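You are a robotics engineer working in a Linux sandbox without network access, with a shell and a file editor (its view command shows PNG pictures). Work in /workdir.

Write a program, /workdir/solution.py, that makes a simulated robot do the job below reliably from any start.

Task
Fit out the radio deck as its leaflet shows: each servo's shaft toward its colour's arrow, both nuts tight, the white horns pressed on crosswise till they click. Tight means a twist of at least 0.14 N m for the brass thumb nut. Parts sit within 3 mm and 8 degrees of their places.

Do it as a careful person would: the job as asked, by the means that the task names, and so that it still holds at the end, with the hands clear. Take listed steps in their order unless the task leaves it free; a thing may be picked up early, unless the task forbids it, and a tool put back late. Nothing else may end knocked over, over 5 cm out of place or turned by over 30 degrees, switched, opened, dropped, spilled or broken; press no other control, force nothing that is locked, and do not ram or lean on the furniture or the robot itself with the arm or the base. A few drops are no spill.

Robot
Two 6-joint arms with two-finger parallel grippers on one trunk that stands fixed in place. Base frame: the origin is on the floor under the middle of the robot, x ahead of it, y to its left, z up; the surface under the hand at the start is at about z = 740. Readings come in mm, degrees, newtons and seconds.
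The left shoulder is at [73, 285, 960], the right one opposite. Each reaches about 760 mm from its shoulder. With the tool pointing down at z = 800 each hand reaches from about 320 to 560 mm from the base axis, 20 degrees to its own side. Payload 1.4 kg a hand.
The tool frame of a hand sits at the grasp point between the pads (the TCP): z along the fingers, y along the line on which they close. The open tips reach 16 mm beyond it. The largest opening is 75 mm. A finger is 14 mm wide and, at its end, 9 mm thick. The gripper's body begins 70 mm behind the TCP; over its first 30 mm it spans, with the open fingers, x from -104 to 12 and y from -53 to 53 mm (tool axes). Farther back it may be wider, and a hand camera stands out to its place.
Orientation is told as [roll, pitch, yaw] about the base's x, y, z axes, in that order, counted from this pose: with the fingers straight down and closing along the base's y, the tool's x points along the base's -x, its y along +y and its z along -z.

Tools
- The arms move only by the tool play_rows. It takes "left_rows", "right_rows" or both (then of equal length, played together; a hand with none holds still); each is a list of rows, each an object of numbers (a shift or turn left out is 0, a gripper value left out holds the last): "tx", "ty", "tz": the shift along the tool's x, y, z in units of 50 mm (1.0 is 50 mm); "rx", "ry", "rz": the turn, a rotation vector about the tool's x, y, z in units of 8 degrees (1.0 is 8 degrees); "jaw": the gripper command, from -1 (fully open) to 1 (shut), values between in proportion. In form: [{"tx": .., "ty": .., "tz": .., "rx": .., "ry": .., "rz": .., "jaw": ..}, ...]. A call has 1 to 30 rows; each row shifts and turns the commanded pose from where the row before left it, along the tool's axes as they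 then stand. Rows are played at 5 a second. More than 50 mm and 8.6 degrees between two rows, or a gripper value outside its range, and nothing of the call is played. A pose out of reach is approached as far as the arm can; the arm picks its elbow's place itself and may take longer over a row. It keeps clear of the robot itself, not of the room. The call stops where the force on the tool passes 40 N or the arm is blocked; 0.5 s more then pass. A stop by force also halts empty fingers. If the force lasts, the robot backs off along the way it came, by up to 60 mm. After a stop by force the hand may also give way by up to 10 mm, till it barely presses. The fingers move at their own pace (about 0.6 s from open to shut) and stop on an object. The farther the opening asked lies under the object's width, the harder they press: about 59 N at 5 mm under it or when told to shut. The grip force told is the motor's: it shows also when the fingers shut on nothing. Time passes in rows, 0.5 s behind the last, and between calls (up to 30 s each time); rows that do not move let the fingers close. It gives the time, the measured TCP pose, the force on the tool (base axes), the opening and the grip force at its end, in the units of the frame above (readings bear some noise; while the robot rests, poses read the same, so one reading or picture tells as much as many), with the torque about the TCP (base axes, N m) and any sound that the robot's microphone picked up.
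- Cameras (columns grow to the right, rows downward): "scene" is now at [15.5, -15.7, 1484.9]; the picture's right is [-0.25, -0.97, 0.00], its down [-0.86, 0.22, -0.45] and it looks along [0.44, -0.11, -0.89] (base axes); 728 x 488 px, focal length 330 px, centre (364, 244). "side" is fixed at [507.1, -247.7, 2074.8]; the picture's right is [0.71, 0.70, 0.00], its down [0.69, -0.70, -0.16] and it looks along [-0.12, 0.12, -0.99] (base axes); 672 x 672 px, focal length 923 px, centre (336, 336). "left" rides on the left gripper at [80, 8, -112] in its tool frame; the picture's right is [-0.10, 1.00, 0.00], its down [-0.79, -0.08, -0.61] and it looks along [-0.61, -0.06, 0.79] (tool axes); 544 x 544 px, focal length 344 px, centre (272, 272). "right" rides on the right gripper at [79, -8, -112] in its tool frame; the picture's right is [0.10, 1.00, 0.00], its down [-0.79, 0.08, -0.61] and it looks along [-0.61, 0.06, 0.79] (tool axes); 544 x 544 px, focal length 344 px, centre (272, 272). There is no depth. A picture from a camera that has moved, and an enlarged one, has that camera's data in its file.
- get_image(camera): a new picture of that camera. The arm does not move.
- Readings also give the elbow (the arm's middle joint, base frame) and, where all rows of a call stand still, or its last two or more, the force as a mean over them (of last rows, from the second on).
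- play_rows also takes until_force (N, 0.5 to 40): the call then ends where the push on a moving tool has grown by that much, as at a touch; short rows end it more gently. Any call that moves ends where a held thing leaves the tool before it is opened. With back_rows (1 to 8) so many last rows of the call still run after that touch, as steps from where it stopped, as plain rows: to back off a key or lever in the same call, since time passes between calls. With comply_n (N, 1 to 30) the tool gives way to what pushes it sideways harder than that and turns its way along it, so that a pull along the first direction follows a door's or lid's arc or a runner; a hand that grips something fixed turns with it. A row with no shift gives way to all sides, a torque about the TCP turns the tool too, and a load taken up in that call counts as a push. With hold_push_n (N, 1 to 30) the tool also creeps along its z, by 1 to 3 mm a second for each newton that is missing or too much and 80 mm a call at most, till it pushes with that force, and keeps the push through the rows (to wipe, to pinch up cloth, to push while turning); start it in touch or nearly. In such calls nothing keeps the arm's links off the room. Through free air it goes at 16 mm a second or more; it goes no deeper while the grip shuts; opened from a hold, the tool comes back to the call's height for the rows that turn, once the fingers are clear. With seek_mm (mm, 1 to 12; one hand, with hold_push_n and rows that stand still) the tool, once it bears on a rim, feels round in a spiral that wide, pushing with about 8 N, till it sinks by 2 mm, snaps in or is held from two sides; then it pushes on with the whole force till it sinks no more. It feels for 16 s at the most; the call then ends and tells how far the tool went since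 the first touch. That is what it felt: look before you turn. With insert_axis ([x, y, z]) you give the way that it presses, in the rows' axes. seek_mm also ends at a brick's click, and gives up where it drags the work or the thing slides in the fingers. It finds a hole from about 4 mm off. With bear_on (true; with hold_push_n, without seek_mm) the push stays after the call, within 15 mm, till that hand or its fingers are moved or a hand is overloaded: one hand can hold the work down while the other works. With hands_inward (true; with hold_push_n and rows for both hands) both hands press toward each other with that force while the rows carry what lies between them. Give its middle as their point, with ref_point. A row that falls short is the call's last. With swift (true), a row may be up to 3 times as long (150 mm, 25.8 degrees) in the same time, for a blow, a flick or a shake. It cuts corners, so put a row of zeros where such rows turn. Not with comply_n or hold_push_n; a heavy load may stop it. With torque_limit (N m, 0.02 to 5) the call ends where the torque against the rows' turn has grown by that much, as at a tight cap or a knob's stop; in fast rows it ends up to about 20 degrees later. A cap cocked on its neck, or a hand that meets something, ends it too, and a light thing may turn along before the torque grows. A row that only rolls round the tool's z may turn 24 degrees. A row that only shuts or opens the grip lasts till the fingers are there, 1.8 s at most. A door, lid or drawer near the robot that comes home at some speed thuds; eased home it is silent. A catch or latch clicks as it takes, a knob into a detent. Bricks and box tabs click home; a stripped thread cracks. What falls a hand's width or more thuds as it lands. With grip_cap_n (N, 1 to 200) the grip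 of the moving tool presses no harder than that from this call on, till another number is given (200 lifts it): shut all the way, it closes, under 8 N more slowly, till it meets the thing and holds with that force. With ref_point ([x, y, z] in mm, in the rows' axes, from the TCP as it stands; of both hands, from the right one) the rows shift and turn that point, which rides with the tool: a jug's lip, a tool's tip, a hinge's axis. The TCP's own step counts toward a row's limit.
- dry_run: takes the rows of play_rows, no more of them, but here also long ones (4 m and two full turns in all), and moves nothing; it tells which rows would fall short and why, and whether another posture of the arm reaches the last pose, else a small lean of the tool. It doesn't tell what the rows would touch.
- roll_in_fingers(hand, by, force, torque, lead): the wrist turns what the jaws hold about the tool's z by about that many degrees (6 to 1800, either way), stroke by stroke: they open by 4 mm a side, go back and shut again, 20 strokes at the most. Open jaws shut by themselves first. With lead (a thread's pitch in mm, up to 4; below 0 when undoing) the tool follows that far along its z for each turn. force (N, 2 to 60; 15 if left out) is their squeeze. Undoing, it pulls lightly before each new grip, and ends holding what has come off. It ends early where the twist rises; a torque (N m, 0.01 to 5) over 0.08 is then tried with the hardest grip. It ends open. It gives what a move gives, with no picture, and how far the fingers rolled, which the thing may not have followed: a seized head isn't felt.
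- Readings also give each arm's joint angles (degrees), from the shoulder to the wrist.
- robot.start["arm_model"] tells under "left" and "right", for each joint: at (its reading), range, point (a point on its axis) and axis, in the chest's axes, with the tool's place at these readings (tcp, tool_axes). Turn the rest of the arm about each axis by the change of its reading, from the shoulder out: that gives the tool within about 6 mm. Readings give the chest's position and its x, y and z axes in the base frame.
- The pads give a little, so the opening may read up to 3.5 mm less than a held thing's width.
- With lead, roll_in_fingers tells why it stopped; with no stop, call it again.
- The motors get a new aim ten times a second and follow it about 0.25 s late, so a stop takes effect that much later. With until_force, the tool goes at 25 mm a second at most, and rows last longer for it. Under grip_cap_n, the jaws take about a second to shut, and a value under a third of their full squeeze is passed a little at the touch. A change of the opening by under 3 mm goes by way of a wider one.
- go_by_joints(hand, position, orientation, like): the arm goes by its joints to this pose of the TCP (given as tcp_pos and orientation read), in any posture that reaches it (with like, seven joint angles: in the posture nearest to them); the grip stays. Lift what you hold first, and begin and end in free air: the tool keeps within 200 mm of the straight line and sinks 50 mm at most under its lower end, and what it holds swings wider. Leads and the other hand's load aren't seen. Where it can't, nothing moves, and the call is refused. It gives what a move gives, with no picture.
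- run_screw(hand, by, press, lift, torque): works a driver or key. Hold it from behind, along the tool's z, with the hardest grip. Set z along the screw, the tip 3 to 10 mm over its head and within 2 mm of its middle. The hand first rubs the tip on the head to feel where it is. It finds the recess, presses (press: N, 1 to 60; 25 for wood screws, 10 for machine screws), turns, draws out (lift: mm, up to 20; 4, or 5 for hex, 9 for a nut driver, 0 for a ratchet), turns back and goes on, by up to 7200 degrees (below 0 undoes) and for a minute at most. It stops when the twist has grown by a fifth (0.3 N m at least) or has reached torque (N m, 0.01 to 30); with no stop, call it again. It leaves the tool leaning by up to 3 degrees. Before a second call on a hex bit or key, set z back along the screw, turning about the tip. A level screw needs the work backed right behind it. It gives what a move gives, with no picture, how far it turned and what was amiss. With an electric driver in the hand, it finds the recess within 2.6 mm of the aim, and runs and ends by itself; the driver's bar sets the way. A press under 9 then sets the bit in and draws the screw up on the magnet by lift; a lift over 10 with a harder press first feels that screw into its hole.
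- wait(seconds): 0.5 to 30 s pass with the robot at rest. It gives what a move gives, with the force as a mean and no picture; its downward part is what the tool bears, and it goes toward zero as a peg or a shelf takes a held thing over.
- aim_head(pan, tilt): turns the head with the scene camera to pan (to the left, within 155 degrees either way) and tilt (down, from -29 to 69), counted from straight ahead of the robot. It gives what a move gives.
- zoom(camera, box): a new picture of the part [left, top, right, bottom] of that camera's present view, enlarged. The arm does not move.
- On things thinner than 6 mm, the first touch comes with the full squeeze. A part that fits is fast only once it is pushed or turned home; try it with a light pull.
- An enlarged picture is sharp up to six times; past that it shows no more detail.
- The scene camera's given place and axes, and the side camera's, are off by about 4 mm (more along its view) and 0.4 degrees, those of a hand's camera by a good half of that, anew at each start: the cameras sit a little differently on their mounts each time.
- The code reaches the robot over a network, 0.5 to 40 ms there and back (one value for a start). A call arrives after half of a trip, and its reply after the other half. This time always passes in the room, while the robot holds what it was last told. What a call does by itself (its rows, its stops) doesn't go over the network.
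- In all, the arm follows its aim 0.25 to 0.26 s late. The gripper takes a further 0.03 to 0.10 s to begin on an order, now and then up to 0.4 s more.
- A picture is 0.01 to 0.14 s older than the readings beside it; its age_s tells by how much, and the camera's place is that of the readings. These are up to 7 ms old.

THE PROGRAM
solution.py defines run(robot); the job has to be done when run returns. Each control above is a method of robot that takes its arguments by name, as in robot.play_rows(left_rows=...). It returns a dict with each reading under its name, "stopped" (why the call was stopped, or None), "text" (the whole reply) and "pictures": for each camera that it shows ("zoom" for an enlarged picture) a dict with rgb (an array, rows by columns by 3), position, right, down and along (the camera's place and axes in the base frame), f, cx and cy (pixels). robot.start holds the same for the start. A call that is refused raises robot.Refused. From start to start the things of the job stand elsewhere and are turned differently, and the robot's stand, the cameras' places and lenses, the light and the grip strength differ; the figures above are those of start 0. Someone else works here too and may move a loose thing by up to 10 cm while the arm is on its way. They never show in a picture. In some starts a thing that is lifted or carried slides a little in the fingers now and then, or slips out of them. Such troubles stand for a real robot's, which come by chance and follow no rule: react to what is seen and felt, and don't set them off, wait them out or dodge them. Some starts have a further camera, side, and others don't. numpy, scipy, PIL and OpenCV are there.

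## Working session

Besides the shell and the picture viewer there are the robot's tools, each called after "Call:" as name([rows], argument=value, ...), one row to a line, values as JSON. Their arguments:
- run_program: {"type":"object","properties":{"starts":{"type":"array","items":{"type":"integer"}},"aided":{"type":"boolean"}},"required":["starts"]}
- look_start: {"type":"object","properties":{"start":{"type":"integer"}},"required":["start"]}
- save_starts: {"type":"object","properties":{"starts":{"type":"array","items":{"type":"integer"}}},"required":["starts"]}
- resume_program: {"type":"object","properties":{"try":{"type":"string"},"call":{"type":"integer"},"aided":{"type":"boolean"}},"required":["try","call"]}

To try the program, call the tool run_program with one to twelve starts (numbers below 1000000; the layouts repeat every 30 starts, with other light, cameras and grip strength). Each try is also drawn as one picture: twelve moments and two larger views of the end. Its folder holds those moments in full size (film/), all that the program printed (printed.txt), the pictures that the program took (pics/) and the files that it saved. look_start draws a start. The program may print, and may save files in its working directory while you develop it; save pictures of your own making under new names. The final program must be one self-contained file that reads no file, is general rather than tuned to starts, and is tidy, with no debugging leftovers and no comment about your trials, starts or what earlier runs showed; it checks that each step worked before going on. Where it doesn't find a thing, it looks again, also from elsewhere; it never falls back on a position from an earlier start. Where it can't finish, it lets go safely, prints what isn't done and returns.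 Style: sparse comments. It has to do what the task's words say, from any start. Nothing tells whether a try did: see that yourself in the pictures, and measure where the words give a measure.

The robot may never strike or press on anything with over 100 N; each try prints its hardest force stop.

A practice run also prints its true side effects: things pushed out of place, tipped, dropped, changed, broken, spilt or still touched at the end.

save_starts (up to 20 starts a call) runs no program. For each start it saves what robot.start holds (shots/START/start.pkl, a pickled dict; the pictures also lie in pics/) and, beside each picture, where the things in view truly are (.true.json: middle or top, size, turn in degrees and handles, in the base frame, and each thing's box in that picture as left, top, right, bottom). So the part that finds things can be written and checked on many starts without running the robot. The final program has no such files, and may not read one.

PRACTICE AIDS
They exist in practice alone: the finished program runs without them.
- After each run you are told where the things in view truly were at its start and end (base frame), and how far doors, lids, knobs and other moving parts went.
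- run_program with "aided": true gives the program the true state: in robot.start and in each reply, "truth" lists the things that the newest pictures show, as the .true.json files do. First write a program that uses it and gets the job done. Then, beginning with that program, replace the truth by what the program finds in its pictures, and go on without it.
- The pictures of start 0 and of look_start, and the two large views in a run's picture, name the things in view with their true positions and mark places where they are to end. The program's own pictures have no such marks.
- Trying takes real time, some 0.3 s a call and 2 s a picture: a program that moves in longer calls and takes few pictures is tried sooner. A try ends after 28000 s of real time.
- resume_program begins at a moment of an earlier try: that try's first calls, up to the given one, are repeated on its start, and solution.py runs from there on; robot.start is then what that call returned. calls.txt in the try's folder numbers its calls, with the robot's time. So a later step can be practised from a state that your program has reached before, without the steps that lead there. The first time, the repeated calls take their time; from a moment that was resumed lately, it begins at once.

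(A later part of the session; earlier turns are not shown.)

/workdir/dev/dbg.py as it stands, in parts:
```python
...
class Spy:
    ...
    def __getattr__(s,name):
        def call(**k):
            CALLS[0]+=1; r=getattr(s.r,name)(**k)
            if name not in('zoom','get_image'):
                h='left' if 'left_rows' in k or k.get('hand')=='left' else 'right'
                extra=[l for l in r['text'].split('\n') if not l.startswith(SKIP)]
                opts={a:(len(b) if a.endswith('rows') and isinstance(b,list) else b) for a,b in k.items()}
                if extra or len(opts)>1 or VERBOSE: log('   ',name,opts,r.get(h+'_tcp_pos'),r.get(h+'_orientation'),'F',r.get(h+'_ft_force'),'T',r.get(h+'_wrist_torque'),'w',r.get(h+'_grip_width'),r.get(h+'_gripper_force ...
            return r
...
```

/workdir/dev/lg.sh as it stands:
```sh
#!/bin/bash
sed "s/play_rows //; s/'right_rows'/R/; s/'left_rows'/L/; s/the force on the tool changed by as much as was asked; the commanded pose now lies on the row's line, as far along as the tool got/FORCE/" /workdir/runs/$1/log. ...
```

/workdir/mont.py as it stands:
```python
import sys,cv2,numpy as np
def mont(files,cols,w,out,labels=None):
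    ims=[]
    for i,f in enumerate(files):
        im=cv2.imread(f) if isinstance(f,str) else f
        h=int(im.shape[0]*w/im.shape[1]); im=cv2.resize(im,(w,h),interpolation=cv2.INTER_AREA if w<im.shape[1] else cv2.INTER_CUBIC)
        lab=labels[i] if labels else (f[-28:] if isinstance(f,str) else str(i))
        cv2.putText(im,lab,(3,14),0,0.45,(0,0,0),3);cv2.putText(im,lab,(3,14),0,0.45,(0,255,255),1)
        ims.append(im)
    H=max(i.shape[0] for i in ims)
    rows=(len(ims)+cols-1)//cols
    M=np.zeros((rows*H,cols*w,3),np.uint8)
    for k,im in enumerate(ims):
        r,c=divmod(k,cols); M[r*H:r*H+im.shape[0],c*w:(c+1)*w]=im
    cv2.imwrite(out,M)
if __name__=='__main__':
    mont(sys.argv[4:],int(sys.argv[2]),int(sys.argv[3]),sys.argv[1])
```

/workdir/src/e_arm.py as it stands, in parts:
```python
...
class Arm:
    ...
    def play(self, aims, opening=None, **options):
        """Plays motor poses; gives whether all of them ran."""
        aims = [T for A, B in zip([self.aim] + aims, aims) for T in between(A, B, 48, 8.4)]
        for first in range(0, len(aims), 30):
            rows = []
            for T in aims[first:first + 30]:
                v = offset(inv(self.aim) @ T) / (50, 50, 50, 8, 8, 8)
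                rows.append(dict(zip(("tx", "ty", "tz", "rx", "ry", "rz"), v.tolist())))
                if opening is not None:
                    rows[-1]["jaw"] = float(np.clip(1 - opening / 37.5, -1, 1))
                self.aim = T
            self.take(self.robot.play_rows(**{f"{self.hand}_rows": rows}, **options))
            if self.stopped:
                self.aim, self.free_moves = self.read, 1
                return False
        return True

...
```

Call:
run_program(starts=[1,3,4,8,13,16,17,21,23,29])

```text
start 1: the program ran to its end; ended at 1120 s after 704 calls; force stops 0; side effects: none; picture: runs/026_start1/film.png
truly, at the start (base frame, mm): plywood deck middle [319.0, -169.0, 781.0], turned -86.0 degrees; red servo middle [451.0, -207.0, 763.0], turned 32.0 degrees; yellow servo middle [476.0, -61.0, 763.0], turned 78.0 degrees; green servo middle [429.0, 91.0, 763.0], turned -8.0 degrees; blue radio battery middle [273.0, -376.0, 752.0], turned -85.0 degrees; grey receiver middle [547.0, -354.0, 752.0], turned -57.0 degrees; black clamp strap middle [493.0, -274.0, 747.0], turned -88.0 degrees; white servo horn middle [471.0, 9.0, 745.0], turned 126.0 degrees; white servo horn middle [429.0, -145.0, 745.0], turned 59.0 degrees; white servo horn middle [319.0, -339.0, 745.0], turned -70.0 degrees; brass thumb nut middle [219.0, -335.0, 745.0], turned -37.0 degrees; brass thumb nut middle [449.0, -374.0, 745.0], turned 65.0 degrees; red nose cone middle [350.0, 240.0, 871.0], turned -90.0 degrees; broken black propeller middle [350.0, 250.0, 843.0], turned -90.0 degrees; horn holder middle [540.0, -100.0, 748.0], turned -90.0 degrees; orange propeller middle [515.0, 230.0, 771.0], turned -90.0 degrees
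truly, at the end (base frame, mm): plywood deck middle [319.0, -169.0, 781.0], turned -86.0 degrees; red servo middle [315.0, -97.0, 781.0], turned -86.0 degrees; yellow servo middle [317.0, -140.0, 781.0], turned 94.0 degrees; green servo middle [320.0, -181.0, 781.0], turned -86.0 degrees; blue radio battery middle [304.0, -239.0, 796.0], turned 93.0 degrees; grey receiver middle [342.0, -236.0, 796.0], turned -87.0 degrees; black clamp strap middle [323.0, -238.0, 815.0], turned -87.0 degrees; white servo horn middle [325.0, -96.0, 804.0], turned 95.0 degrees; white servo horn middle [308.0, -140.0, 804.0], turned 94.0 degrees; white servo horn middle [330.0, -181.0, 804.0], turned -86.0 degrees; brass thumb nut middle [275.0, -240.0, 819.0], turned -53.0 degrees; brass thumb nut middle [371.0, -234.0, 819.0], turned 84.0 degrees; red nose cone middle [350.0, 240.0, 871.0], turned -90.0 degrees
t 1753 142 TROUBLE there is less room at the receiver than it seemed|206 battery is not where it was|704 The radio deck is fitted out.

start 3: the program ran to its end; ended at 1151 s after 743 calls; force stops 0; side effects: none; picture: runs/026_start3/film.png
truly, at the start (base frame, mm): plywood deck middle [270.0, -184.0, 781.0], turned -90.0 degrees; red servo middle [429.0, -227.0, 763.0], turned -91.0 degrees; yellow servo middle [279.0, -374.0, 763.0], turned -123.0 degrees; green servo middle [368.0, -11.0, 763.0], turned -108.0 degrees; blue radio battery middle [190.0, -377.0, 752.0], turned 63.0 degrees; grey receiver middle [307.0, -432.0, 752.0], turned 20.0 degrees; black clamp strap middle [429.0, -288.0, 747.0], turned -94.0 degrees; white servo horn middle [492.0, -386.0, 745.0], turned -14.0 degrees; white servo horn middle [493.0, -433.0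, 745.0], turned -101.0 degrees; white servo horn middle [395.0, -127.0, 745.0], turned -54.0 degrees; brass thumb nut middle [419.0, -371.0, 745.0], turned 161.0 degrees; brass thumb nut middle [450.0, -426.0, 745.0], turned -62.0 degrees; red nose cone middle [300.0, 190.0, 871.0], turned -90.0 degrees; broken black propeller middle [300.0, 200.0, 843.0], turned -90.0 degrees; orange propeller middle [465.0, 180.0, 771.0], turned -90.0 degrees; propeller holder middle [465.0, 180.0, 759.0], turned -90.0 degrees
truly, at the end (base frame, mm): plywood deck middle [273.0, -192.0, 781.0], turned -86.0 degrees; red servo middle [269.0, -121.0, 781.0], turned -86.0 degrees; yellow servo middle [272.0, -163.0, 781.0], turned 94.0 degrees; green servo middle [274.0, -204.0, 781.0], turned -86.0 degrees; blue radio battery middle [259.0, -262.0, 796.0], turned -86.0 degrees; grey receiver middle [297.0, -259.0, 796.0], turned -86.0 degrees; black clamp strap middle [279.0, -261.0, 815.0], turned -86.0 degrees; white servo horn middle [262.0, -164.0, 804.0], turned 93.0 degrees; white servo horn middle [278.0, -120.0, 804.0], turned 93.0 degrees; white servo horn middle [284.0, -203.0, 804.0], turned -86.0 degrees; brass thumb nut middle [326.0, -257.0, 819.0], turned -168.0 degrees; brass thumb nut middle [230.0, -264.0, 819.0], turned 152.0 degrees; red nose cone middle [300.0, 190.0, 871.0], turned -90.0 degrees; broken black propeller middle [300.0, 200.0, 843.0], turned -90.0 degrees
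t 1761 200 right arm was stopped on its way|743 The radio deck is fitted out.

start 4: the program ran to its end; ended at 1771 s after 1246 calls; force stops 0; side effects: none; picture: runs/026_start4/film.png
truly, at the start (base frame, mm): plywood deck middle [375.0, -179.0, 781.0], turned 88.0 degrees; red servo middle [583.0, 38.0, 763.0], turned 18.0 degrees; yellow servo middle [377.0, 30.0, 763.0], turned -171.0 degrees; green servo middle [507.0, -187.0, 763.0], turned 31.0 degrees; blue radio battery middle [440.0, -368.0, 752.0], turned 25.0 degrees; grey receiver middle [566.0, -410.0, 752.0], turned 23.0 degrees; black clamp strap middle [555.0, -264.0, 747.0], turned -68.0 degrees; white servo horn middle [498.0, 67.0, 745.0], turned -154.0 degrees; white servo horn middle [556.0, -268.0, 759.0], turned 125.0 degrees; white servo horn middle [578.0, -343.0, 745.0], turned -113.0 degrees; brass thumb nut middle [515.0, -353.0, 745.0], turned -136.0 degrees; brass thumb nut middle [350.0, -346.0, 745.0], turned 71.0 degrees; red nose cone middle [400.0, 240.0, 871.0], turned -90.0 degrees; broken black propeller middle [400.0, 250.0, 843.0], turned -90.0 degrees; horn holder middle [590.0, -100.0, 748.0], turned -90.0 degrees; orange propeller middle [565.0, 230.0, 771.0], turned -90.0 degrees
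truly, at the end (base frame, mm): plywood deck middle [380.0, -183.0, 781.0], turned 84.0 degrees; red servo middle [374.0, -255.0, 781.0], turned 84.0 degrees; yellow servo middle [378.0, -213.0, 781.0], turned -96.0 degrees; green servo middle [509.0, -178.0, 763.0], turned -180.0 degrees; blue radio battery middle [406.0, -117.0, 796.0], turned -96.0 degrees; grey receiver middle [368.0, -114.0, 796.0], turned -95.0 degrees; black clamp strap middle [388.0, -115.0, 815.0], turned -96.0 degrees; white servo horn middle [418.0, -9.0, 745.0], turned -180.0 degrees; white servo horn middle [509.0, -188.0, 786.0], turned -180.0 degrees; white servo horn middle [510.0, -246.0, 745.0], turned -179.0 degrees; brass thumb nut middle [435.0, -121.0, 819.0], turned -1.0 degrees; brass thumb nut middle [339.0, -111.0, 819.0], turned 134.0 degrees
t 2629 vo does not click|1102 horn on the green servo does not click|1185 horn on the green servo does not click|1230 horn on the green servo does not click|1230 Stopped: the horn on the green servo does not click|1246 Not done: horn on the green servo, horn on the yellow servo, horn on the red servo

start 8: the program ran to its end; ended at 1177 s after 719 calls; force stops 0; side effects: none; picture: runs/026_start8/film.png
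truly, at the start (base frame, mm): plywood deck middle [312.0, -142.0, 781.0], turned -92.0 degrees; red servo middle [463.0, -174.0, 763.0], turned -19.0 degrees; yellow servo middle [469.0, -50.0, 763.0], turned -98.0 degrees; green servo middle [361.0, 30.0, 763.0], turned -51.0 degrees; blue radio battery middle [319.0, -339.0, 752.0], turned 73.0 degrees; grey receiver middle [506.0, -368.0, 752.0], turned 89.0 degrees; black clamp strap middle [495.0, -239.0, 747.0], turned -100.0 degrees; white servo horn middle [400.0, -294.0, 745.0], turned -71.0 degrees; white servo horn middle [423.0, -247.0, 746.0], turned 132.0 degrees; white servo horn middle [443.0, 40.0, 745.0], turned -12.0 degrees; brass thumb nut middle [448.0, -314.0, 745.0], turned -11.0 degrees; brass thumb nut middle [418.0, -415.0, 745.0], turned 8.0 degrees; red nose cone middle [350.0, 240.0, 871.0], turned -90.0 degrees; broken black propeller middle [350.0, 250.0, 843.0], turned -90.0 degrees; orange propeller middle [515.0, 230.0, 771.0], turned -90.0 degrees; propeller holder middle [515.0, 230.0, 759.0], turned -90.0 degrees
truly, at the end (base frame, mm): plywood deck middle [312.0, -142.0, 781.0], turned -92.0 degrees; red servo middle [314.0, -70.0, 781.0], turned -92.0 degrees; yellow servo middle [314.0, -112.0, 781.0], turned 88.0 degrees; green servo middle [313.0, -154.0, 781.0], turned -92.0 degrees; blue radio battery middle [291.0, -210.0, 796.0], turned 88.0 degrees; grey receiver middle [329.0, -211.0, 796.0], turned 88.0 degrees; black clamp strap middle [311.0, -211.0, 815.0], turned -92.0 degrees; white servo horn middle [323.0, -155.0, 804.0], turned -92.0 degrees; white servo horn middle [423.0, -247.0, 746.0], turned 132.0 degrees; white servo horn middle [304.0, -112.0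, 804.0], turned -91.0 degrees; brass thumb nut middle [358.0, -212.0, 819.0], turned 44.0 degrees; brass thumb nut middle [262.0, -209.0, 819.0], turned -158.0 degrees; red nose cone middle [350.0, 240.0, 871.0], turned -90.0 degrees
t 1935 rn cannot be reached|705 horn cannot be reached|707 horn cannot be reached|709 horn cannot be reached|711 horn cannot be reached|713 horn cannot be reached|715 horn cannot be reached|715 Stopped: the horn cannot be reached|719 Not done: horn on the red servo

start 13: the program ran to its end; ended at 1167 s after 820 calls; force stops 0; side effects: none; picture: runs/026_start13/film.png
truly, at the start (base frame, mm): plywood deck middle [442.0, -78.0, 781.0], turned 81.0 degrees; red servo middle [440.0, -355.0, 763.0], turned -171.0 degrees; yellow servo middle [598.0, -248.0, 763.0], turned -71.0 degrees; green servo middle [525.0, -246.0, 763.0], turned -127.0 degrees; blue radio battery middle [407.0, -241.0, 752.0], turned 27.0 degrees; grey receiver middle [371.0, -313.0, 752.0], turned 131.0 degrees; black clamp strap middle [581.0, -390.0, 747.0], turned 98.0 degrees; white servo horn middle [627.0, -324.0, 745.0], turned -122.0 degrees; white servo horn middle [544.0, -333.0, 745.0], turned 73.0 degrees; white servo horn middle [517.0, 88.0, 745.0], turned -117.0 degrees; brass thumb nut middle [343.0, -416.0, 745.0], turned -21.0 degrees; brass thumb nut middle [330.0, -245.0, 745.0], turned 122.0 degrees; red nose cone middle [450.0, 240.0, 871.0], turned -90.0 degrees; broken black propeller middle [450.0, 250.0, 843.0], turned -90.0 degrees; horn holder middle [640.0, -100.0, 748.0], turned -90.0 degrees; orange propeller middle [615.0, 230.0, 771.0], turned -90.0 degrees
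truly, at the end (base frame, mm): plywood deck middle [442.0, -77.0, 781.0], turned 81.0 degrees; red servo middle [432.0, -149.0, 781.0], turned 81.0 degrees; yellow servo middle [438.0, -107.0, 781.0], turned -99.0 degrees; green servo middle [445.0, -65.0, 781.0], turned 81.0 degrees; blue radio battery middle [472.0, -13.0, 796.0], turned -99.0 degrees; grey receiver middle [434.0, -7.0, 796.0], turned 81.0 degrees; black clamp strap middle [452.0, -10.0, 815.0], turned 81.0 degrees; white servo horn middle [448.0, -108.0, 804.0], turned -100.0 degrees; white servo horn middle [435.0, -64.0, 804.0], turned 81.0 degrees; white servo horn middle [422.0, -147.0, 804.0], turned -100.0 degrees; brass thumb nut middle [500.0, -18.0, 819.0], turned 67.0 degrees; brass thumb nut middle [406.0, -3.0, 819.0], turned -151.0 degrees
t 1780 428 fingers did not close on the nut by the battery|808 deck is not where it was|820 The radio deck is fitted out.

start 16: the program ran to its end; ended at 1105 s after 718 calls; force stops 0; side effects: none; picture: runs/026_start16/film.png
truly, at the start (base frame, mm): plywood deck middle [318.0, -162.0, 781.0], turned -83.0 degrees; red servo middle [434.0, -139.0, 763.0], turned 163.0 degrees; yellow servo middle [354.0, 111.0, 763.0], turned -39.0 degrees; green servo middle [457.0, -263.0, 763.0], turned -66.0 degrees; blue radio battery middle [296.0, -404.0, 752.0], turned -96.0 degrees; grey receiver middle [371.0, -397.0, 752.0], turned -128.0 degrees; black clamp strap middle [549.0, -278.0, 747.0], turned -178.0 degrees; white servo horn middle [291.0, 54.0, 745.0], turned -43.0 degrees; white servo horn middle [444.0, 12.0, 745.0], turned -175.0 degrees; white servo horn middle [382.0, -327.0, 745.0], turned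 -72.0 degrees; brass thumb nut middle [319.0, -322.0, 745.0], turned -49.0 degrees; brass thumb nut middle [518.0, 27.0, 745.0], turned -28.0 degrees; red nose cone middle [350.0, 240.0, 871.0], turned -90.0 degrees; broken black propeller middle [350.0, 250.0, 843.0], turned -90.0 degrees; horn holder middle [540.0, -100.0, 748.0], turned -90.0 degrees; orange propeller middle [515.0, 230.0, 771.0], turned -90.0 degrees
truly, at the end (base frame, mm): plywood deck middle [318.0, -162.0, 781.0], turned -83.0 degrees; red servo middle [309.0, -90.0, 781.0], turned -83.0 degrees; yellow servo middle [314.0, -132.0, 781.0], turned 97.0 degrees; green servo middle [319.0, -173.0, 781.0], turned -83.0 degrees; blue radio battery middle [307.0, -232.0, 796.0], turned 97.0 degrees; grey receiver middle [345.0, -227.0, 796.0], turned 97.0 degrees; black clamp strap middle [326.0, -230.0, 815.0], turned 97.0 degrees; white servo horn middle [319.0, -89.0, 804.0], turned -81.0 degrees; white servo horn middle [304.0, -134.0, 804.0], turned 97.0 degrees; white servo horn middle [329.0, -172.0, 804.0], turned -83.0 degrees; brass thumb nut middle [374.0, -223.0, 819.0], turned 129.0 degrees; brass thumb nut middle [279.0, -235.0, 819.0], turned 178.0 degrees; red nose cone middle [350.0, 240.0, 871.0], turned -90.0 degrees
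t 1783 421 TROUBLE there is less room at the nut than it seemed|718 The radio deck is fitted out.

start 17: the program ran to its end; ended at 1195 s after 768 calls; force stops 0; side effects: none; picture: runs/026_start17/film.png
truly, at the start (base frame, mm): plywood deck middle [475.0, -320.0, 781.0], turned -90.0 degrees; red servo middle [648.0, -490.0, 763.0], turned 145.0 degrees; yellow servo middle [689.0, -97.0, 763.0], turned -122.0 degrees; green servo middle [370.0, -393.0, 763.0], turned -174.0 degrees; blue radio battery middle [423.0, -488.0, 752.0], turned 95.0 degrees; grey receiver middle [527.0, -487.0, 752.0], turned 127.0 degrees; black clamp strap middle [480.0, -69.0, 747.0], turned 159.0 degrees; white servo horn middle [614.0, -226.0, 745.0], turned -87.0 degrees; white servo horn middle [590.0, -298.0, 745.0], turned -56.0 degrees; white servo horn middle [532.0, -572.0, 745.0], turned -124.0 degrees; brass thumb nut middle [673.0, -414.0, 745.0], turned -103.0 degrees; brass thumb nut middle [600.0, -404.0, 745.0], turned 92.0 degrees; red nose cone middle [500.0, 90.0, 871.0], turned -90.0 degrees; broken black propeller middle [500.0, 100.0, 843.0], turned -90.0 degrees
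truly, at the end (base frame, mm): plywood deck middle [475.0, -320.0, 781.0], turned -90.0 degrees; red servo middle [476.0, -248.0, 781.0], turned -90.0 degrees; yellow servo middle [476.0, -290.0, 781.0], turned 90.0 degrees; green servo middle [475.0, -331.0, 781.0], turned -90.0 degrees; blue radio battery middle [457.0, -388.0, 796.0], turned 90.0 degrees; grey receiver middle [494.0, -387.0, 796.0], turned 90.0 degrees; black clamp strap middle [475.0, -389.0, 815.0], turned 90.0 degrees; white servo horn middle [614.0, -226.0, 745.0], turned -87.0 degrees; white servo horn middle [590.0, -298.0, 745.0], turned -56.0 degrees; white servo horn middle [532.0, -572.0, 745.0], turned -124.0 degrees; brass thumb nut middle [427.0, -388.0, 819.0], turned 68.0 degrees; brass thumb nut middle [523.0, -388.0, 819.0], turned 170.0 degrees
t 1860 wn beside the horn|742 fingers do not get down beside the horn|752 fingers do not get down beside the horn|763 fingers do not get down beside the horn|763 Stopped: the fingers do not get down beside the horn|768 Not done: horn on the green servo, horn on the yellow servo, horn on the red servo

start 21: the program ran to its end; ended at 1202 s after 809 calls; force stops 0; side effects: none; picture: runs/026_start21/film.png
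truly, at the start (base frame, mm): plywood deck middle [334.0, -245.0, 781.0], turned -89.0 degrees; red servo middle [484.0, -257.0, 763.0], turned -2.0 degrees; yellow servo middle [343.0, -3.0, 763.0], turned -64.0 degrees; green servo middle [418.0, 105.0, 763.0], turned -87.0 degrees; blue radio battery middle [432.0, -409.0, 752.0], turned 7.0 degrees; grey receiver middle [356.0, -438.0, 752.0], turned -33.0 degrees; black clamp strap middle [462.0, -158.0, 747.0], turned 37.0 degrees; white servo horn middle [257.0, -87.0, 745.0], turned 6.0 degrees; white servo horn middle [470.0, -21.0, 745.0], turned -80.0 degrees; white servo horn middle [450.0, -318.0, 745.0], turned 119.0 degrees; brass thumb nut middle [283.0, -463.0, 745.0], turned 101.0 degrees; brass thumb nut middle [553.0, -309.0, 745.0], turned -14.0 degrees; red nose cone middle [350.0, 190.0, 871.0], turned -90.0 degrees; broken black propeller middle [350.0, 200.0, 843.0], turned -90.0 degrees; orange propeller middle [515.0, 180.0, 771.0], turned -90.0 degrees; horn holder middle [540.0, -150.0, 748.0], turned -90.0 degrees
truly, at the end (base frame, mm): plywood deck middle [340.0, -242.0, 781.0], turned -93.0 degrees; red servo middle [343.0, -170.0, 781.0], turned -93.0 degrees; yellow servo middle [342.0, -213.0, 781.0], turned 87.0 degrees; green servo middle [340.0, -254.0, 781.0], turned -92.0 degrees; blue radio battery middle [319.0, -309.0, 796.0], turned -92.0 degrees; grey receiver middle [356.0, -311.0, 796.0], turned -93.0 degrees; black clamp strap middle [338.0, -311.0, 815.0], turned -93.0 degrees; white servo horn middle [332.0, -212.0, 804.0], turned -93.0 degrees; white servo horn middle [353.0, -171.0, 804.0], turned -89.0 degrees; white servo horn middle [350.0, -254.0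, 804.0], turned 88.0 degrees; brass thumb nut middle [289.0, -308.0, 819.0], turned 14.0 degrees; brass thumb nut middle [385.0, -312.0, 819.0], turned -111.0 degrees; red nose cone middle [350.0, 190.0, 871.0], turned -90.0 degrees
t 1824 809 The radio deck is fitted out.

start 23: the program ran to its end; ended at 687 s after 516 calls; force stops 0; side effects: none; picture: runs/026_start23/film.png
truly, at the start (base frame, mm): plywood deck middle [245.0, -259.0, 781.0], turned -93.0 degrees; red servo middle [353.0, -93.0, 763.0], turned -169.0 degrees; yellow servo middle [375.0, -386.0, 763.0], turned 168.0 degrees; green servo middle [409.0, -38.0, 763.0], turned -6.0 degrees; grey receiver middle [424.0, -487.0, 752.0], turned 133.0 degrees; black clamp strap middle [392.0, -281.0, 747.0], turned 101.0 degrees; white servo horn middle [397.0, -213.0, 745.0], turned 70.0 degrees; white servo horn middle [365.0, -468.0, 745.0], turned 100.0 degrees; white servo horn middle [420.0, -342.0, 745.0], turned -66.0 degrees; brass thumb nut middle [248.0, -406.0, 745.0], turned -21.0 degrees; brass thumb nut middle [442.0, -422.0, 745.0], turned 94.0 degrees; red nose cone middle [300.0, 140.0, 871.0], turned -90.0 degrees; broken black propeller middle [300.0, 150.0, 843.0], turned -90.0 degrees; orange propeller middle [465.0, 130.0, 771.0], turned -90.0 degrees; propeller holder middle [465.0, 130.0, 759.0], turned -90.0 degrees; horn holder middle [490.0, -200.0, 748.0], turned -90.0 degrees
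truly, at the end (base frame, mm): plywood deck middle [240.0, -261.0, 781.0], turned -96.0 degrees; red servo middle [247.0, -190.0, 781.0], turned -96.0 degrees; yellow servo middle [242.0, -231.0, 781.0], turned 84.0 degrees; green servo middle [239.0, -273.0, 781.0], turned -96.0 degrees; blue radio battery middle [214.0, -326.0, 796.0], turned -96.0 degrees; grey receiver middle [252.0, -330.0, 796.0], turned 84.0 degrees; black clamp strap middle [233.0, -328.0, 815.0], turned 84.0 degrees; white servo horn middle [397.0, -213.0, 745.0], turned 70.0 degrees; white servo horn middle [420.0, -342.0, 745.0], turned -66.0 degrees; brass thumb nut middle [185.0, -324.0, 824.0], turned -40.0 degrees; brass thumb nut middle [281.0, -333.0, 821.0], turned -157.0 degrees
t 1026  be reached|506 nut cannot be reached|508 nut cannot be reached|510 nut cannot be reached|512 nut cannot be reached|512 Stopped: the nut cannot be reached|516 Not done: nut by the receiver, nut by the battery, horn on the green servo, horn on the yellow servo, horn on the red servo

start 29: the program ran to its end; ended at 1409 s after 1002 calls; force stops 2, the hardest at 40 N; side effects: none; picture: runs/026_start29/film.png
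truly, at the start (base frame, mm): plywood deck middle [259.0, -176.0, 781.0], turned -93.0 degrees; red servo middle [427.0, -8.0, 763.0], turned 168.0 degrees; yellow servo middle [347.0, 34.0, 763.0], turned -131.0 degrees; green servo middle [425.0, -351.0, 763.0], turned 66.0 degrees; blue radio battery middle [273.0, -371.0, 752.0], turned 5.0 degrees; grey receiver middle [344.0, -354.0, 752.0], turned 39.0 degrees; black clamp strap middle [445.0, -253.0, 747.0], turned -108.0 degrees; white servo horn middle [500.0, 36.0, 745.0], turned -28.0 degrees; white servo horn middle [496.0, -240.0, 745.0], turned -37.0 degrees; white servo horn middle [368.0, -231.0, 745.0], turned -26.0 degrees; brass thumb nut middle [226.0, -326.0, 745.0], turned 173.0 degrees; brass thumb nut middle [381.0, -143.0, 745.0], turned 132.0 degrees; red nose cone middle [300.0, 240.0, 871.0], turned -90.0 degrees; broken black propeller middle [300.0, 250.0, 843.0], turned -90.0 degrees; horn holder middle [490.0, -100.0, 748.0], turned -90.0 degrees; orange propeller middle [465.0, 230.0, 771.0], turned -90.0 degrees
truly, at the end (base frame, mm): plywood deck middle [261.0, -177.0, 781.0], turned -92.0 degrees; red servo middle [263.0, -105.0, 781.0], turned -92.0 degrees; yellow servo middle [262.0, -146.0, 781.0], turned 87.0 degrees; green servo middle [260.0, -188.0, 781.0], turned -92.0 degrees; blue radio battery middle [240.0, -244.0, 796.0], turned -92.0 degrees; grey receiver middle [278.0, -245.0, 796.0], turned -92.0 degrees; black clamp strap middle [259.0, -244.0, 816.0], turned -91.0 degrees; white servo horn middle [252.0, -146.0, 804.0], turned 86.0 degrees; white servo horn middle [527.0, -412.0, 746.0], turned 131.0 degrees; white servo horn middle [270.0, -188.0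, 804.0], turned -92.0 degrees; brass thumb nut middle [210.0, -243.0, 821.0], turned -152.0 degrees; brass thumb nut middle [306.0, -246.0, 819.0], turned -10.0 degrees; red nose cone middle [300.0, 240.0, 871.0], turned -90.0 degrees; broken black propeller middle [300.0, 250.0, 843.0], turned -90.0 degrees
t 2167 n cannot be reached|988 horn cannot be reached|990 horn cannot be reached|992 horn cannot be reached|994 horn cannot be reached|996 horn cannot be reached|998 horn cannot be reached|998 Stopped: the horn cannot be reached|1002 Not done: horn on the red servo
```

```bash
cd /workdir && for s in 4 8 17 23 29; do echo "=== $s"; grep -n "==\|TROUBLE\|fitted" runs/026_start$s/log.txt | grep -v "fitted nut" | cut -d: -f2- | cut -c1-150 | awk '{k=$0; sub(/^[0-9]+ /,"",k); if(k!=p1&&k!=p2&&k!=p3) print; p3=p2;p2=p1;p1=k}' | head -${N:-48} > tmp/s$s.txt; done; cat tmp/s4.txt
```

```text
=== 4
=== 8
=== 17
=== 23
=== 29
52 == plan green servo 0.18092876186162013 ('right', 20, 0, np.float64(34.0)) [ 509.4 -186.7  740.    -0.    -0.    31.4]
86   fitted green servo 0.985663082437276 [ 0.5 -0.4  0.3 -0.1  0.  -0. ]
86 == plan yellow servo 2.044274239226079 ('right', 40, 0, np.float64(54.0)) [ 378.5   31.3  740.    -0.     0.  -170.3]
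99 TROUBLE the right arm was stopped on its way
104   fitted yellow servo 0.18274111675126903 [ 1.   0.1 -0.4 -0.2  0.3  0.1]
108 == plan yellow servo inf [] [ 385.7   -2.5  759.3  -11.8  101.7 -135. ]
108 == by relay 11.896511143761575
108 == relay yellow servo right 20 25 True [ 385.7   -2.5  759.3  -11.8  101.7 -135. ] [ 412.1   20.5  744.8   -8.5   14.6 -119.3]
136 == plan yellow servo 0.1305399419760149 ('right', 20, 0, np.float64(34.0)) [ 418.7   22.1  740.    -0.     0.  -119.4]
169   fitted yellow servo 0.9503105590062112 [-0.1 -0.8  0.9 -1.9 -0.4 -0.4]
169 == plan red servo 8.964995673617057 ('right', 40, 40, np.float64(54.0)) [586.6  41.1 740.    0.    0.   18. ]
169 == by relay 8.335110608958628
209   fitted red servo 0.8986784140969163 [ 0.8 -0.5  0.7 -0.5  0.1 -0.3]
209 == plan receiver inf [] [ 566.2 -410.5  740.    -0.     0.    22.2]
209 == by relay 10.033333333333333
209 == relay receiver right 24 0 False [ 566.2 -410.5  740.    -0.     0.    22.2] [400.9  15.7 740.    0.    0.    0. ]
234 == plan receiver 0.7532373273815016 ('right', 48, 0, np.float64(62.0)) [401.8  17.5 740.    0.    0.   -0.1]
273   fitted receiver 0.975 [ 0.6 -0.6  0.1 -1.2 -0.3  0.3]
273 == plan battery 10.452875336190452 ('right', 48, -15, np.float64(62.0)) [ 445.2 -370.7  740.    -0.    -0.    24.9]
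273 == by relay 0.7
273 == relay battery right 24 0 True [ 445.2 -370.7  740.    -0.    -0.    24.9] [400.9  15.7 740.    0.    0.    0. ]
298 == plan battery 0.7316172515083147 ('right', 48, 0, np.float64(62.0)) [401.8  15.1 740.    0.    0.    0. ]
329   fitted battery 1.0 [ 0.4  0.1  0.2 -0.1 -0.3  0.1]
329 == plan strap 0.9523389388057895 ('right', 16, 10, np.float64(30.0)) [ 557.3 -265.4  740.    -0.     0.   -67.2]
329 == relay horn right 36 10 True [ 558.6 -269.3  754.    -0.     0.   -53.6] [ 512.4 -142.8  740.     0.     0.     0. ]
389   fitted strap 0.8213058419243986 [ 0.8 -0.7  0.1  0.4 -0.3  0.1]
389 == plan nut 0.049917319511611755 ('right', 21.4, 0, np.float64(35.4)) [ 352.8 -347.7  740.     0.     0.    -7.4]
420 == strokes right 32 180.0
495 == plan nut 0.009379496077178525 ('right', 21.4, 0, np.float64(35.4)) [ 518.1 -354.6  740.     0.     0.     7.5]
530 TROUBLE the nut by the battery is not on its stud
539 == plan nut 0.009379496077178789 ('right', 21.4, 0, np.float64(35.4)) [ 501.1 -116.6  740.     0.     0.    -6.1]
690 TROUBLE the fingers did not close on the nut by the battery
732 TROUBLE the deck is not where it was
779 == plan horn 0.2067583296142163 ('right', 36, 0, np.float64(50.0)) [ 513.3 -141.9  740.    -0.    -0.     1.2]
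820 TROUBLE the horn on the green servo does not click
829 == plan horn 0.4375275603834471 ('right', 36, 0, np.float64(50.0)) [ 511.5 -190.8  740.     0.     0.     0. ]
833 TROUBLE the horn is not where it was
838   fitted horn on the green servo 0.1103448275862069 [3.5 2.2 0.5 0.2 0.2 1.6]
855 == plan horn 1.791054592804642 ('right', 36, 15, np.float64(50.0)) [ 581.1 -345.5  740.     0.     0.    67.6]
891 TROUBLE the horn on the green servo does not click
904 == plan horn 0.4374861714383404 ('right', 36, 0, np.float64(50.0)) [ 511.7 -248.2  740.     0.     0.    -0.1]
943 == plan horn 1.870211534744696 ('right', 36, -5, np.float64(50.0)) [ 511.  -247.8  740.     0.     0.     0.1]
985 == plan horn 3.067396688682923 ('right', 36, -5, np.float64(50.0)) [ 511.1 -248.4  740.     0.     0.    -0.1]
1028 == plan horn 4.381940531691449 ('right', 36, 0, np.float64(50.0)) [ 512.8 -247.9  740.     0.     0.     0. ]
1071 == plan horn 4.870605228511732 ('right', 36, 10, np.float64(50.0)) [ 512.7 -247.8  740.     0.     0.     0. ]
1115 == plan horn 6.698207055458743 ('right', 36, -10, np.float64(50.0)) [ 512.2 -248.6  740.     0.     0.     0. ]
1115 == by relay 3.6946843940974956
1115 == relay horn left 36 10 True [501.4  68.6 740.   -0.    0.   26.7] [422.4  -7.8 740.    0.    0.   60. ]
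```

```bash
cd /workdir && dev/lg.sh 026_start4 260 | awk '$1>=795 && $1<=829' | grep -v "sight"; echo; dev/lg.sh 026_start4 330 | awk '$1>=88 && $1<=104' | grep -v "sight"
```

```text
796   miss [-1.5 -5.  -1.3  5.6 -0.7  1.7]
799   miss [ 1.4  0.8  0.5 -0.  -0.4 -0.5]
803   miss [ 0.  -0.7 -1.2 -0.3  0.1  0. ]
803     enter [ 0.  -0.7  9.8 -0.3  0.1  0. ] [0.7 1.2 0.1]
804     enter [-1.3 -0.4  9.3 -0.2  0.2  0.1] [ 0.6 -0.1 -2.3]
805     enter [-0.9  0.3  9.1 -0.1  0.3  0. ] [ 0.1 -0.2 -2. ]
806     enter [-0.9  0.2  9.2 -0.1  0.3  0. ] [-0.  -0.6 -2.1]
807     enter [-0.6 -0.1  8.9 -0.1 -0.   0. ] [ 0.1 -0.8 -1.8]
808     enter [-1.3 -0.   8.8  0.1  0.1  0.1] [ 0.  -1.7 -3. ]
809     enter [-0.4 -0.6  8.3 -0.1 -0.   0. ] [ 0.6 -1.5 -2.4]
810     enter [ 0.7  0.5  6.7  0.  -0.  -0.1] [-0.1 -0.6 -2. ]
811     enter [ 0.3 -0.4  5.4  0.  -0.   0. ] [ 0.5 -0.7 -1.9]
812     enter [-0.1 -1.   4.5 -0.2 -0.1  0. ] [ 1.2 -1.  -2.2]
814     press [-1.   0.1  1.   0.1 -0.   0.1] 4.47417673392988
815     press [-0.1  0.6  0.1  0.1  0.1 -0.1] 6.074176733929903
816     press [-0.3  0.3 -0.1  0.1  0.1  0. ] 8.374176733929971
817     press [-0.6  0.1 -0.2  0.1  0.1  0. ] 10.774176733929949
818     press [-1.3 -0.2 -0.5  0.1  0.1  0.1] 12.97417673392988
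819     press [-1.2 -0.2 -0.6  0.1  0.1  0.1] 15.374176733929971
820     press [-0.4  0.  -0.7  0.1  0.1  0. ] 17.77417673392995
820 TROUBLE the horn on the green servo does not click
821     {R: 5} [373.2, -171.3, 846.9] [2.0, 3.5, -4.7] F [0.3, 0.2, -0.8] T [-0.01, 0.0, 0.03] w 34.8 54.7 heard: snap
829 == plan horn 0.4375275603834471 ('right', 36, 0, np.float64(50.0)) [ 511.5 -190.8  740.     0.     0.     0. ]

94   at [ 0.9 -0.4  1.5  0.1  0.1 -0. ]
95     {R: 1, 'grip_cap_n': 200} [378.2, 28.3, 788.3] [0.9, 1.4, 11.3] F [0.4, 0.1, -0.1] T [0.02, 0.0, 0.02] w 38.8 55.3
98   held 38.8 [ 1.  -0.4  1.  -1.   0.2  0.2]
99     {R: 23} [390.0, -24.4, 849.6] [1.2, 0.9, 27.4] F [-2.9, -2.1, -0.2] T [-0.01, 0.01, 0.05] w 0.0 39.2 stopped in row 8 (right hand): the held thing left the tool; the commanded pose is now the measured one
99 TROUBLE the right arm was stopped on its way
104   fitted yellow servo 0.18274111675126903 [ 1.   0.1 -0.4 -0.2  0.3  0.1]
```

```bash
cd /workdir && for d in runs/026_start*; do echo "== $d"; grep -B2 -A1 "heard" $d/log.txt | grep -v "sight\|^--" | sed "s/play_rows //; s/'right_rows'/R/; s/'left_rows'/L/" | cut -c1-175 | awk '/heard/{print $1, "HEARD", $(NF-1), $NF; next} /enter|press/{print "   ",$0}' | cut -c1-100 | tr '\n' ' ' | sed 's/  */ /g; s/\([0-9]\.[0-9]\)[0-9]*/\1/g; s/HEARD/\n   HEARD/g'; echo; done | cut -c1-200
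```

```text
== runs/026_start1
 629 enter [-0.1 -0.8 4.6 -0. -0.1 -0. ] [-0. -0.9 -2. ] 630 enter [ 0.2 -0.4 3.1 -0.1 -0.2 -0. ] [-0.1 -0.7 -1.7] 632 
   HEARD heard: snap 632 press [ 0.9 -0.4 1.1 -0.1 -0.2 -0.1] 4.5 665 enter [ 0.7 -0.2 4.9 0.1 -0. 0.1] [-0.6 -0.1 -1.3] 666 enter [ 0.3 -0. 4.2 -0. -0. -0. ] [-0.5 -0. -2. ] 668 
   HEARD heard: snap 668 press [ 0.4 0.5 1.3 0.1 -0.1 -0. ] 4.7 694 enter [ 0.4 -0.7 7.5 0.2 0. 0. ] [ 0.3 -0.2 -0.9] 695 enter [ 0.7 -1.3 4.5 -0.4 -0.1 0. ] [1.1 0.3 0.1] 697 
   HEARD heard: snap 697 press [-0.2 -0.8 1.9 -0.2 0.1 0.1] 5.2 
== runs/026_start13
 685 enter [ 0.8 0.7 3.5 -0.3 -0.2 0.1] [ 1.2 -0.8 -1.3] 687 press [ 1.8 1.4 1.6 -0.4 -0.3 0.2] 5.1 688 
   HEARD heard: snap 688 press [ 1.1 1.5 0. -0.4 -0.4 0.2] 6.0 727 enter [ 0.1 -0. 3.8 -0. -0.1 0.1] [-1.8 -0.5 -4.7] 729 press [ 0. -0.4 1.4 -0. -0. 0. ] 4.9 730 
   HEARD heard: snap 730 press [-0.4 -0.9 0.6 -0.1 0.1 0.1] 6.6 800 enter [ 0.4 -0.9 4.9 -0.2 0. 0.2] [-2.6 2.2 -7.7] 801 enter [ 0.7 1.4 2.4 0.1 -0.1 -0. ] [-0.9 1.7 -6.4] 802 
   HEARD heard: snap 
== runs/026_start16
 647 enter [-0.4 -0. 5.1 0.1 0. -0.1] [-0.3 -1.1 -2.5] 648 enter [ 0.2 -0.9 4.2 0.1 -0.1 -0.1] [ 0.5 -0.7 -2.7] 650 
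   HEARD heard: snap 650 press [-0.8 -1. 0.7 0.3 0. 0. ] 4.2 677 enter [ 0.5 0.3 5.3 0. 0. -0.2] [ 0.1 -0.8 -3. ] 678 enter [ 0.5 0.1 4.4 -0.1 0. -0.2] [ 0.1 -0.5 -3.2] 680 
   HEARD heard: snap 680 press [-0.3 -0.9 1.5 -0.2 0.1 -0.1] 4.9 708 enter [-0.3 0.3 6. 0.2 0.2 -0.1] [-0.4 -0.8 -3.2] 709 enter [-0.2 -1.2 3.5 -0.3 -0.1 -0. ] [ 0.8 -0.7 -1.8] 711 
   HEARD heard: snap 711 press [-0.3 -1.2 1.2 -0.3 -0.1 0.1] 4.6 
== runs/026_start17

== runs/026_start21
 689 enter [ 0. -0.7 3.2 -0.2 0.2 -0.2] [ 0. 0.2 -1. ] 691 press [ 0. -0.2 0.5 -0.1 0. -0.1] 3.9 692 
   HEARD heard: snap 692 press [ 0.3 -0.1 -0. -0.1 0. -0.2] 5.9 757 enter [ 0.5 0.2 5.4 -0.1 -0. -0.1] [-1.5 0.7 -1.8] 758 enter [-0.6 -0.1 4.3 -0.3 -0.1 0. ] [-1.4 -0.2 -1.9] 760 
   HEARD heard: snap 760 press [ 0.3 -0.8 0.9 -0.3 -0.1 -0.2] 4.3 800 enter [-0.6 0.8 5. 0.3 0.1 0.2] [-3.6 -1.4 -6.5] 801 enter [ 0.9 -1.9 0.7 0.1 0.1 -0.3] [-1.4 -0.3 -3.4] 802 
   HEARD heard: snap 
== runs/026_start23

== runs/026_start29
 828 enter [-0.5 -0.4 4.4 0. 0.1 0.1] [-0.2 -1.3 -1.9] 830 
   HEARD 40 N 830 press [-0.4 -0.8 0.7 -0.2 -0.1 0.2] 4.0 876 enter [ 0.8 -0.2 5.4 0.1 -0.4 0.1] [ 0.8 -0.5 -1.5] 877 
   HEARD 40 N 877 enter [-0. 0.6 2.2 0.1 0.2 0.1] [ 1.4 -0.2 0.3] 
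== runs/026_start3
 639 enter [-0.7 -1. 4.9 -0.1 -0.2 -0. ] [ 0.4 -0.3 -1.3] 640 enter [-0.1 -0.3 3.9 -0.1 -0.2 -0.1] [ 0.1 -0.1 -1.7] 642 
   HEARD heard: snap 642 press [ 0.2 -0.2 -0. 0.1 -0.1 -0.1] 3.4 675 enter [-0. -0.1 5.6 0.2 0. -0.1] [-0.6 -2.1 -2.3] 676 enter [-0.1 0.7 3.9 0.3 0.1 -0.1] [ 0.1 -2. -1.8] 677 
   HEARD heard: snap 733 enter [ 1. -0.6 2.2 -0.3 -0.1 -0.2] [ 0.1 -0.9 -1.8] 735 press [ 0.5 -0.8 -0.1 -0.4 -0.1 -0.2] 3.4 736 
   HEARD heard: snap 736 press [ 0.2 -0.5 -0.6 -0.4 0. -0.2] 5.4 
== runs/026_start4
 820 press [-0.4 0. -0.7 0.1 0.1 0. ] 17.7 821 
   HEARD heard: snap 
== runs/026_start8
 644 enter [ 0.2 -0.3 5.5 -0.1 0. -0.2] [-0.7 -0.3 -2.2] 645 enter [-0.1 -0.1 4.3 0. 0. -0.2] [-0.7 -0.6 -2.2] 647 
   HEARD heard: snap 647 press [-0.3 -0.1 1.1 -0.3 0. -0.1] 4.7 690 enter [-0.3 0.6 6.5 0.1 -0.1 -0. ] [-1.2 -0.3 -1.8] 691 enter [ 0.9 -0.2 4.5 -0.1 -0. -0.1] [-0.7 0.7 -1. ] 692 
   HEARD heard: snap 
```

```bash
cd /workdir && grep -h "heard" runs/026_start29/log.txt | cut -c1-600; dev/lg.sh 026_start29 200 | awk '$1>=824 && $1<=840' | grep -v "sight"; echo; dev/lg.sh 026_start4 200 | awk '$1>=884 && $1<=893' | grep -v sight
```

```text
830     play_rows {'right_rows': 1} [267.9, -178.2, 819.0] [4.7, -6.1, -1.3] F [-0.2, -1.3, 3.8] T [0.04, 0.09, -0.01] w 34.4 54.1 heard: snap stops so far: 2, the hardest at 40 N
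877     play_rows {'left_rows': 1} [241.9, -159.6, 823.7] [-3.2, -9.4, -3.1] F [0.9, -2.1, 1.6] T [0.05, -0.01, 0.02] w 34.6 53.9 heard: snap stops so far: 2, the hardest at 40 N
824     {R: 1} [269.0, -179.1, 828.4] [4.5, -6.3, -1.6] F [0.2, 0.3, 1.8] T [0.0, 0.03, -0.02] w 34.4 54.5 stops so far: 2, the hardest at 40 N
824     enter [ 0.3  0.5 10.   0.  -0.3 -0.1] [-1.5  0.4 -1.7]
825     {R: 1} [268.6, -178.1, 826.8] [4.5, -6.2, -1.5] F [0.2, -1.1, 0.0] T [0.0, 0.03, 0.0] w 34.4 54.7 stops so far: 2, the hardest at 40 N
825     enter [-0.6  0.   8.4 -0.1 -0.3  0. ] [-1.4 -0.4 -1.3]
826     {R: 1} [267.4, -178.6, 825.0] [5.0, -6.0, -1.6] F [-0.2, 0.2, 0.5] T [0.0, 0.03, -0.02] w 34.4 54.0 stops so far: 2, the hardest at 40 N
826     enter [-0.2 -1.3  6.6 -0.3  0.2 -0.1] [-0.2 -0.3 -0.9]
827     {R: 1} [268.3, -177.4, 823.6] [5.0, -6.5, -1.3] F [2.2, 1.0, 0.3] T [0.02, 0.13, -0.04] w 34.4 53.6 stops so far: 2, the hardest at 40 N
827     enter [-1.3 -0.3  5.1  0.2  0.2  0.3] [-0.5 -1.5 -1.3]
828     {R: 1} [268.2, -178.3, 822.8] [4.9, -6.3, -1.5] F [-0.3, 0.3, 0.3] T [-0.02, -0.04, -0.04] w 34.4 54.4 stops so far: 2, the hardest at 40 N
828     enter [-0.5 -0.4  4.4  0.   0.1  0.1] [-0.2 -1.3 -1.9]
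829     {R: 2} [267.9, -177.8, 820.0] [4.8, -6.1, -1.4] F [-0.9, -0.5, 1.0] T [-0.02, 0.02, 0.0] w 34.4 53.9 stops so far: 2, the hardest at 40 N
830     {R: 1} [267.9, -178.2, 819.0] [4.7, -6.1, -1.3] F [-0.2, -1.3, 3.8] T [0.04, 0.09, -0.01] w 34.4 54.1 heard: snap stops so far: 2, the hardest at 40 N
830     press [-0.4 -0.8  0.7 -0.2 -0.1  0.2] 4.097445075354926
831     {R: 1} [267.7, -177.9, 819.3] [4.7, -6.1, -1.3] F [-0.2, -1.1, 2.4] T [-0.03, 0.12, 0.01] w 34.4 53.9 stops so far: 2, the hardest at 40 N
832     {R: 1} [267.5, -177.5, 818.9] [4.9, -5.9, -1.3] F [0.4, -0.1, 1.3] T [0.01, 0.03, -0.02] w 41.8 0.2 stops so far: 2, the hardest at 40 N
833     {R: 3} [265.0, -179.0, 842.5] [4.7, -5.5, -1.5] F [0.0, 0.0, -2.6] T [0.02, -0.03, -0.03] w 41.8 0.1 stops so far: 2, the hardest at 40 N
834     {R: 1} [264.6, -178.3, 842.4] [4.7, -5.6, -1.3] F [0.2, -0.7, -1.4] T [0.03, -0.01, 0.02] w 41.8 0.0 stops so far: 2, the hardest at 40 N
835   fitted horn on the green servo 0.9933774834437086 [-0.7 -0.3  0.5 -2.3  0.3  0.1]
835 == plan horn 3.6992095521861037 ('left', 36, 5, np.float64(50.0)) [483.1  41.2 740.   -0.    0.  -27.9]
836     {R: 18} [245.9, -277.5, 1281.4] [-0.7, -69.8, 8.3] F [0.0, 0.1, 0.9] T [0.03, 0.02, 0.01] w 41.8 0.1 stops so far: 2, the hardest at 40 N
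837     {R: 1} [245.9, -277.5, 1281.3] [-0.7, -69.8, 8.3] F [-0.4, 0.2, 0.8] T [0.01, 0.02, 0.01] w 41.8 0.0 stops so far: 2, the hardest at 40 N
838     {L: 25} [226.2, -135.4, 929.1] [-0.2, -20.1, -69.0] F [-0.3, 0.0, -0.3] T [0.0, 0.0, 0.02] w 75.1 0.0 stops so far: 2, the hardest at 40 N
839     {L: 1} [226.2, -135.3, 929.1] [-0.2, -20.1, -69.0] F [-0.5, -0.2, 0.8] T [0.02, 0.01, -0.01] w 75.1 0.0 stops so far: 2, the hardest at 40 N

884     enter [ 0.8 -1.1  8.3 -0.6 -0.2 -0.1] [-1.  -0.5 -0.6]
885     enter [-0.2  0.3  7.9 -0.3  0.1 -0.1] [-0.1 -0.  -0.2]
886     enter [-0.3  0.7  5.6  0.1  0.2 -0.1] [ 0.4  0.1 -0.5]
887     enter [-0.3 -1.   4.6  0.   0.1 -0.1] [-0.9  0.3 -1.7]
888     enter [-0.1 -0.7  3.3 -0.1  0.1  0.2] [-1.1  0.3 -1.6]
890     press [-0.3 -0.8 -2.8 -0.3 -0.   0.1] 0.6459954672222921
891     press [-0.6 -1.  -6.2 -0.3  0.1  0.1] -0.2540045327776852
891 TROUBLE the horn on the green servo does not click
```

```bash
cd /workdir && ls runs/026_start4/dbg | grep jpg | awk -F. '$1>=790 && $1<=840' | tr '\n' ' '; python mont.py tmp/m.png 3 500 runs/026_start4/dbg/{799,803,833}.jpg
```

```text
792.jpg 795.jpg 796.jpg 799.jpg 803.jpg 833.jpg 838.jpg 
```

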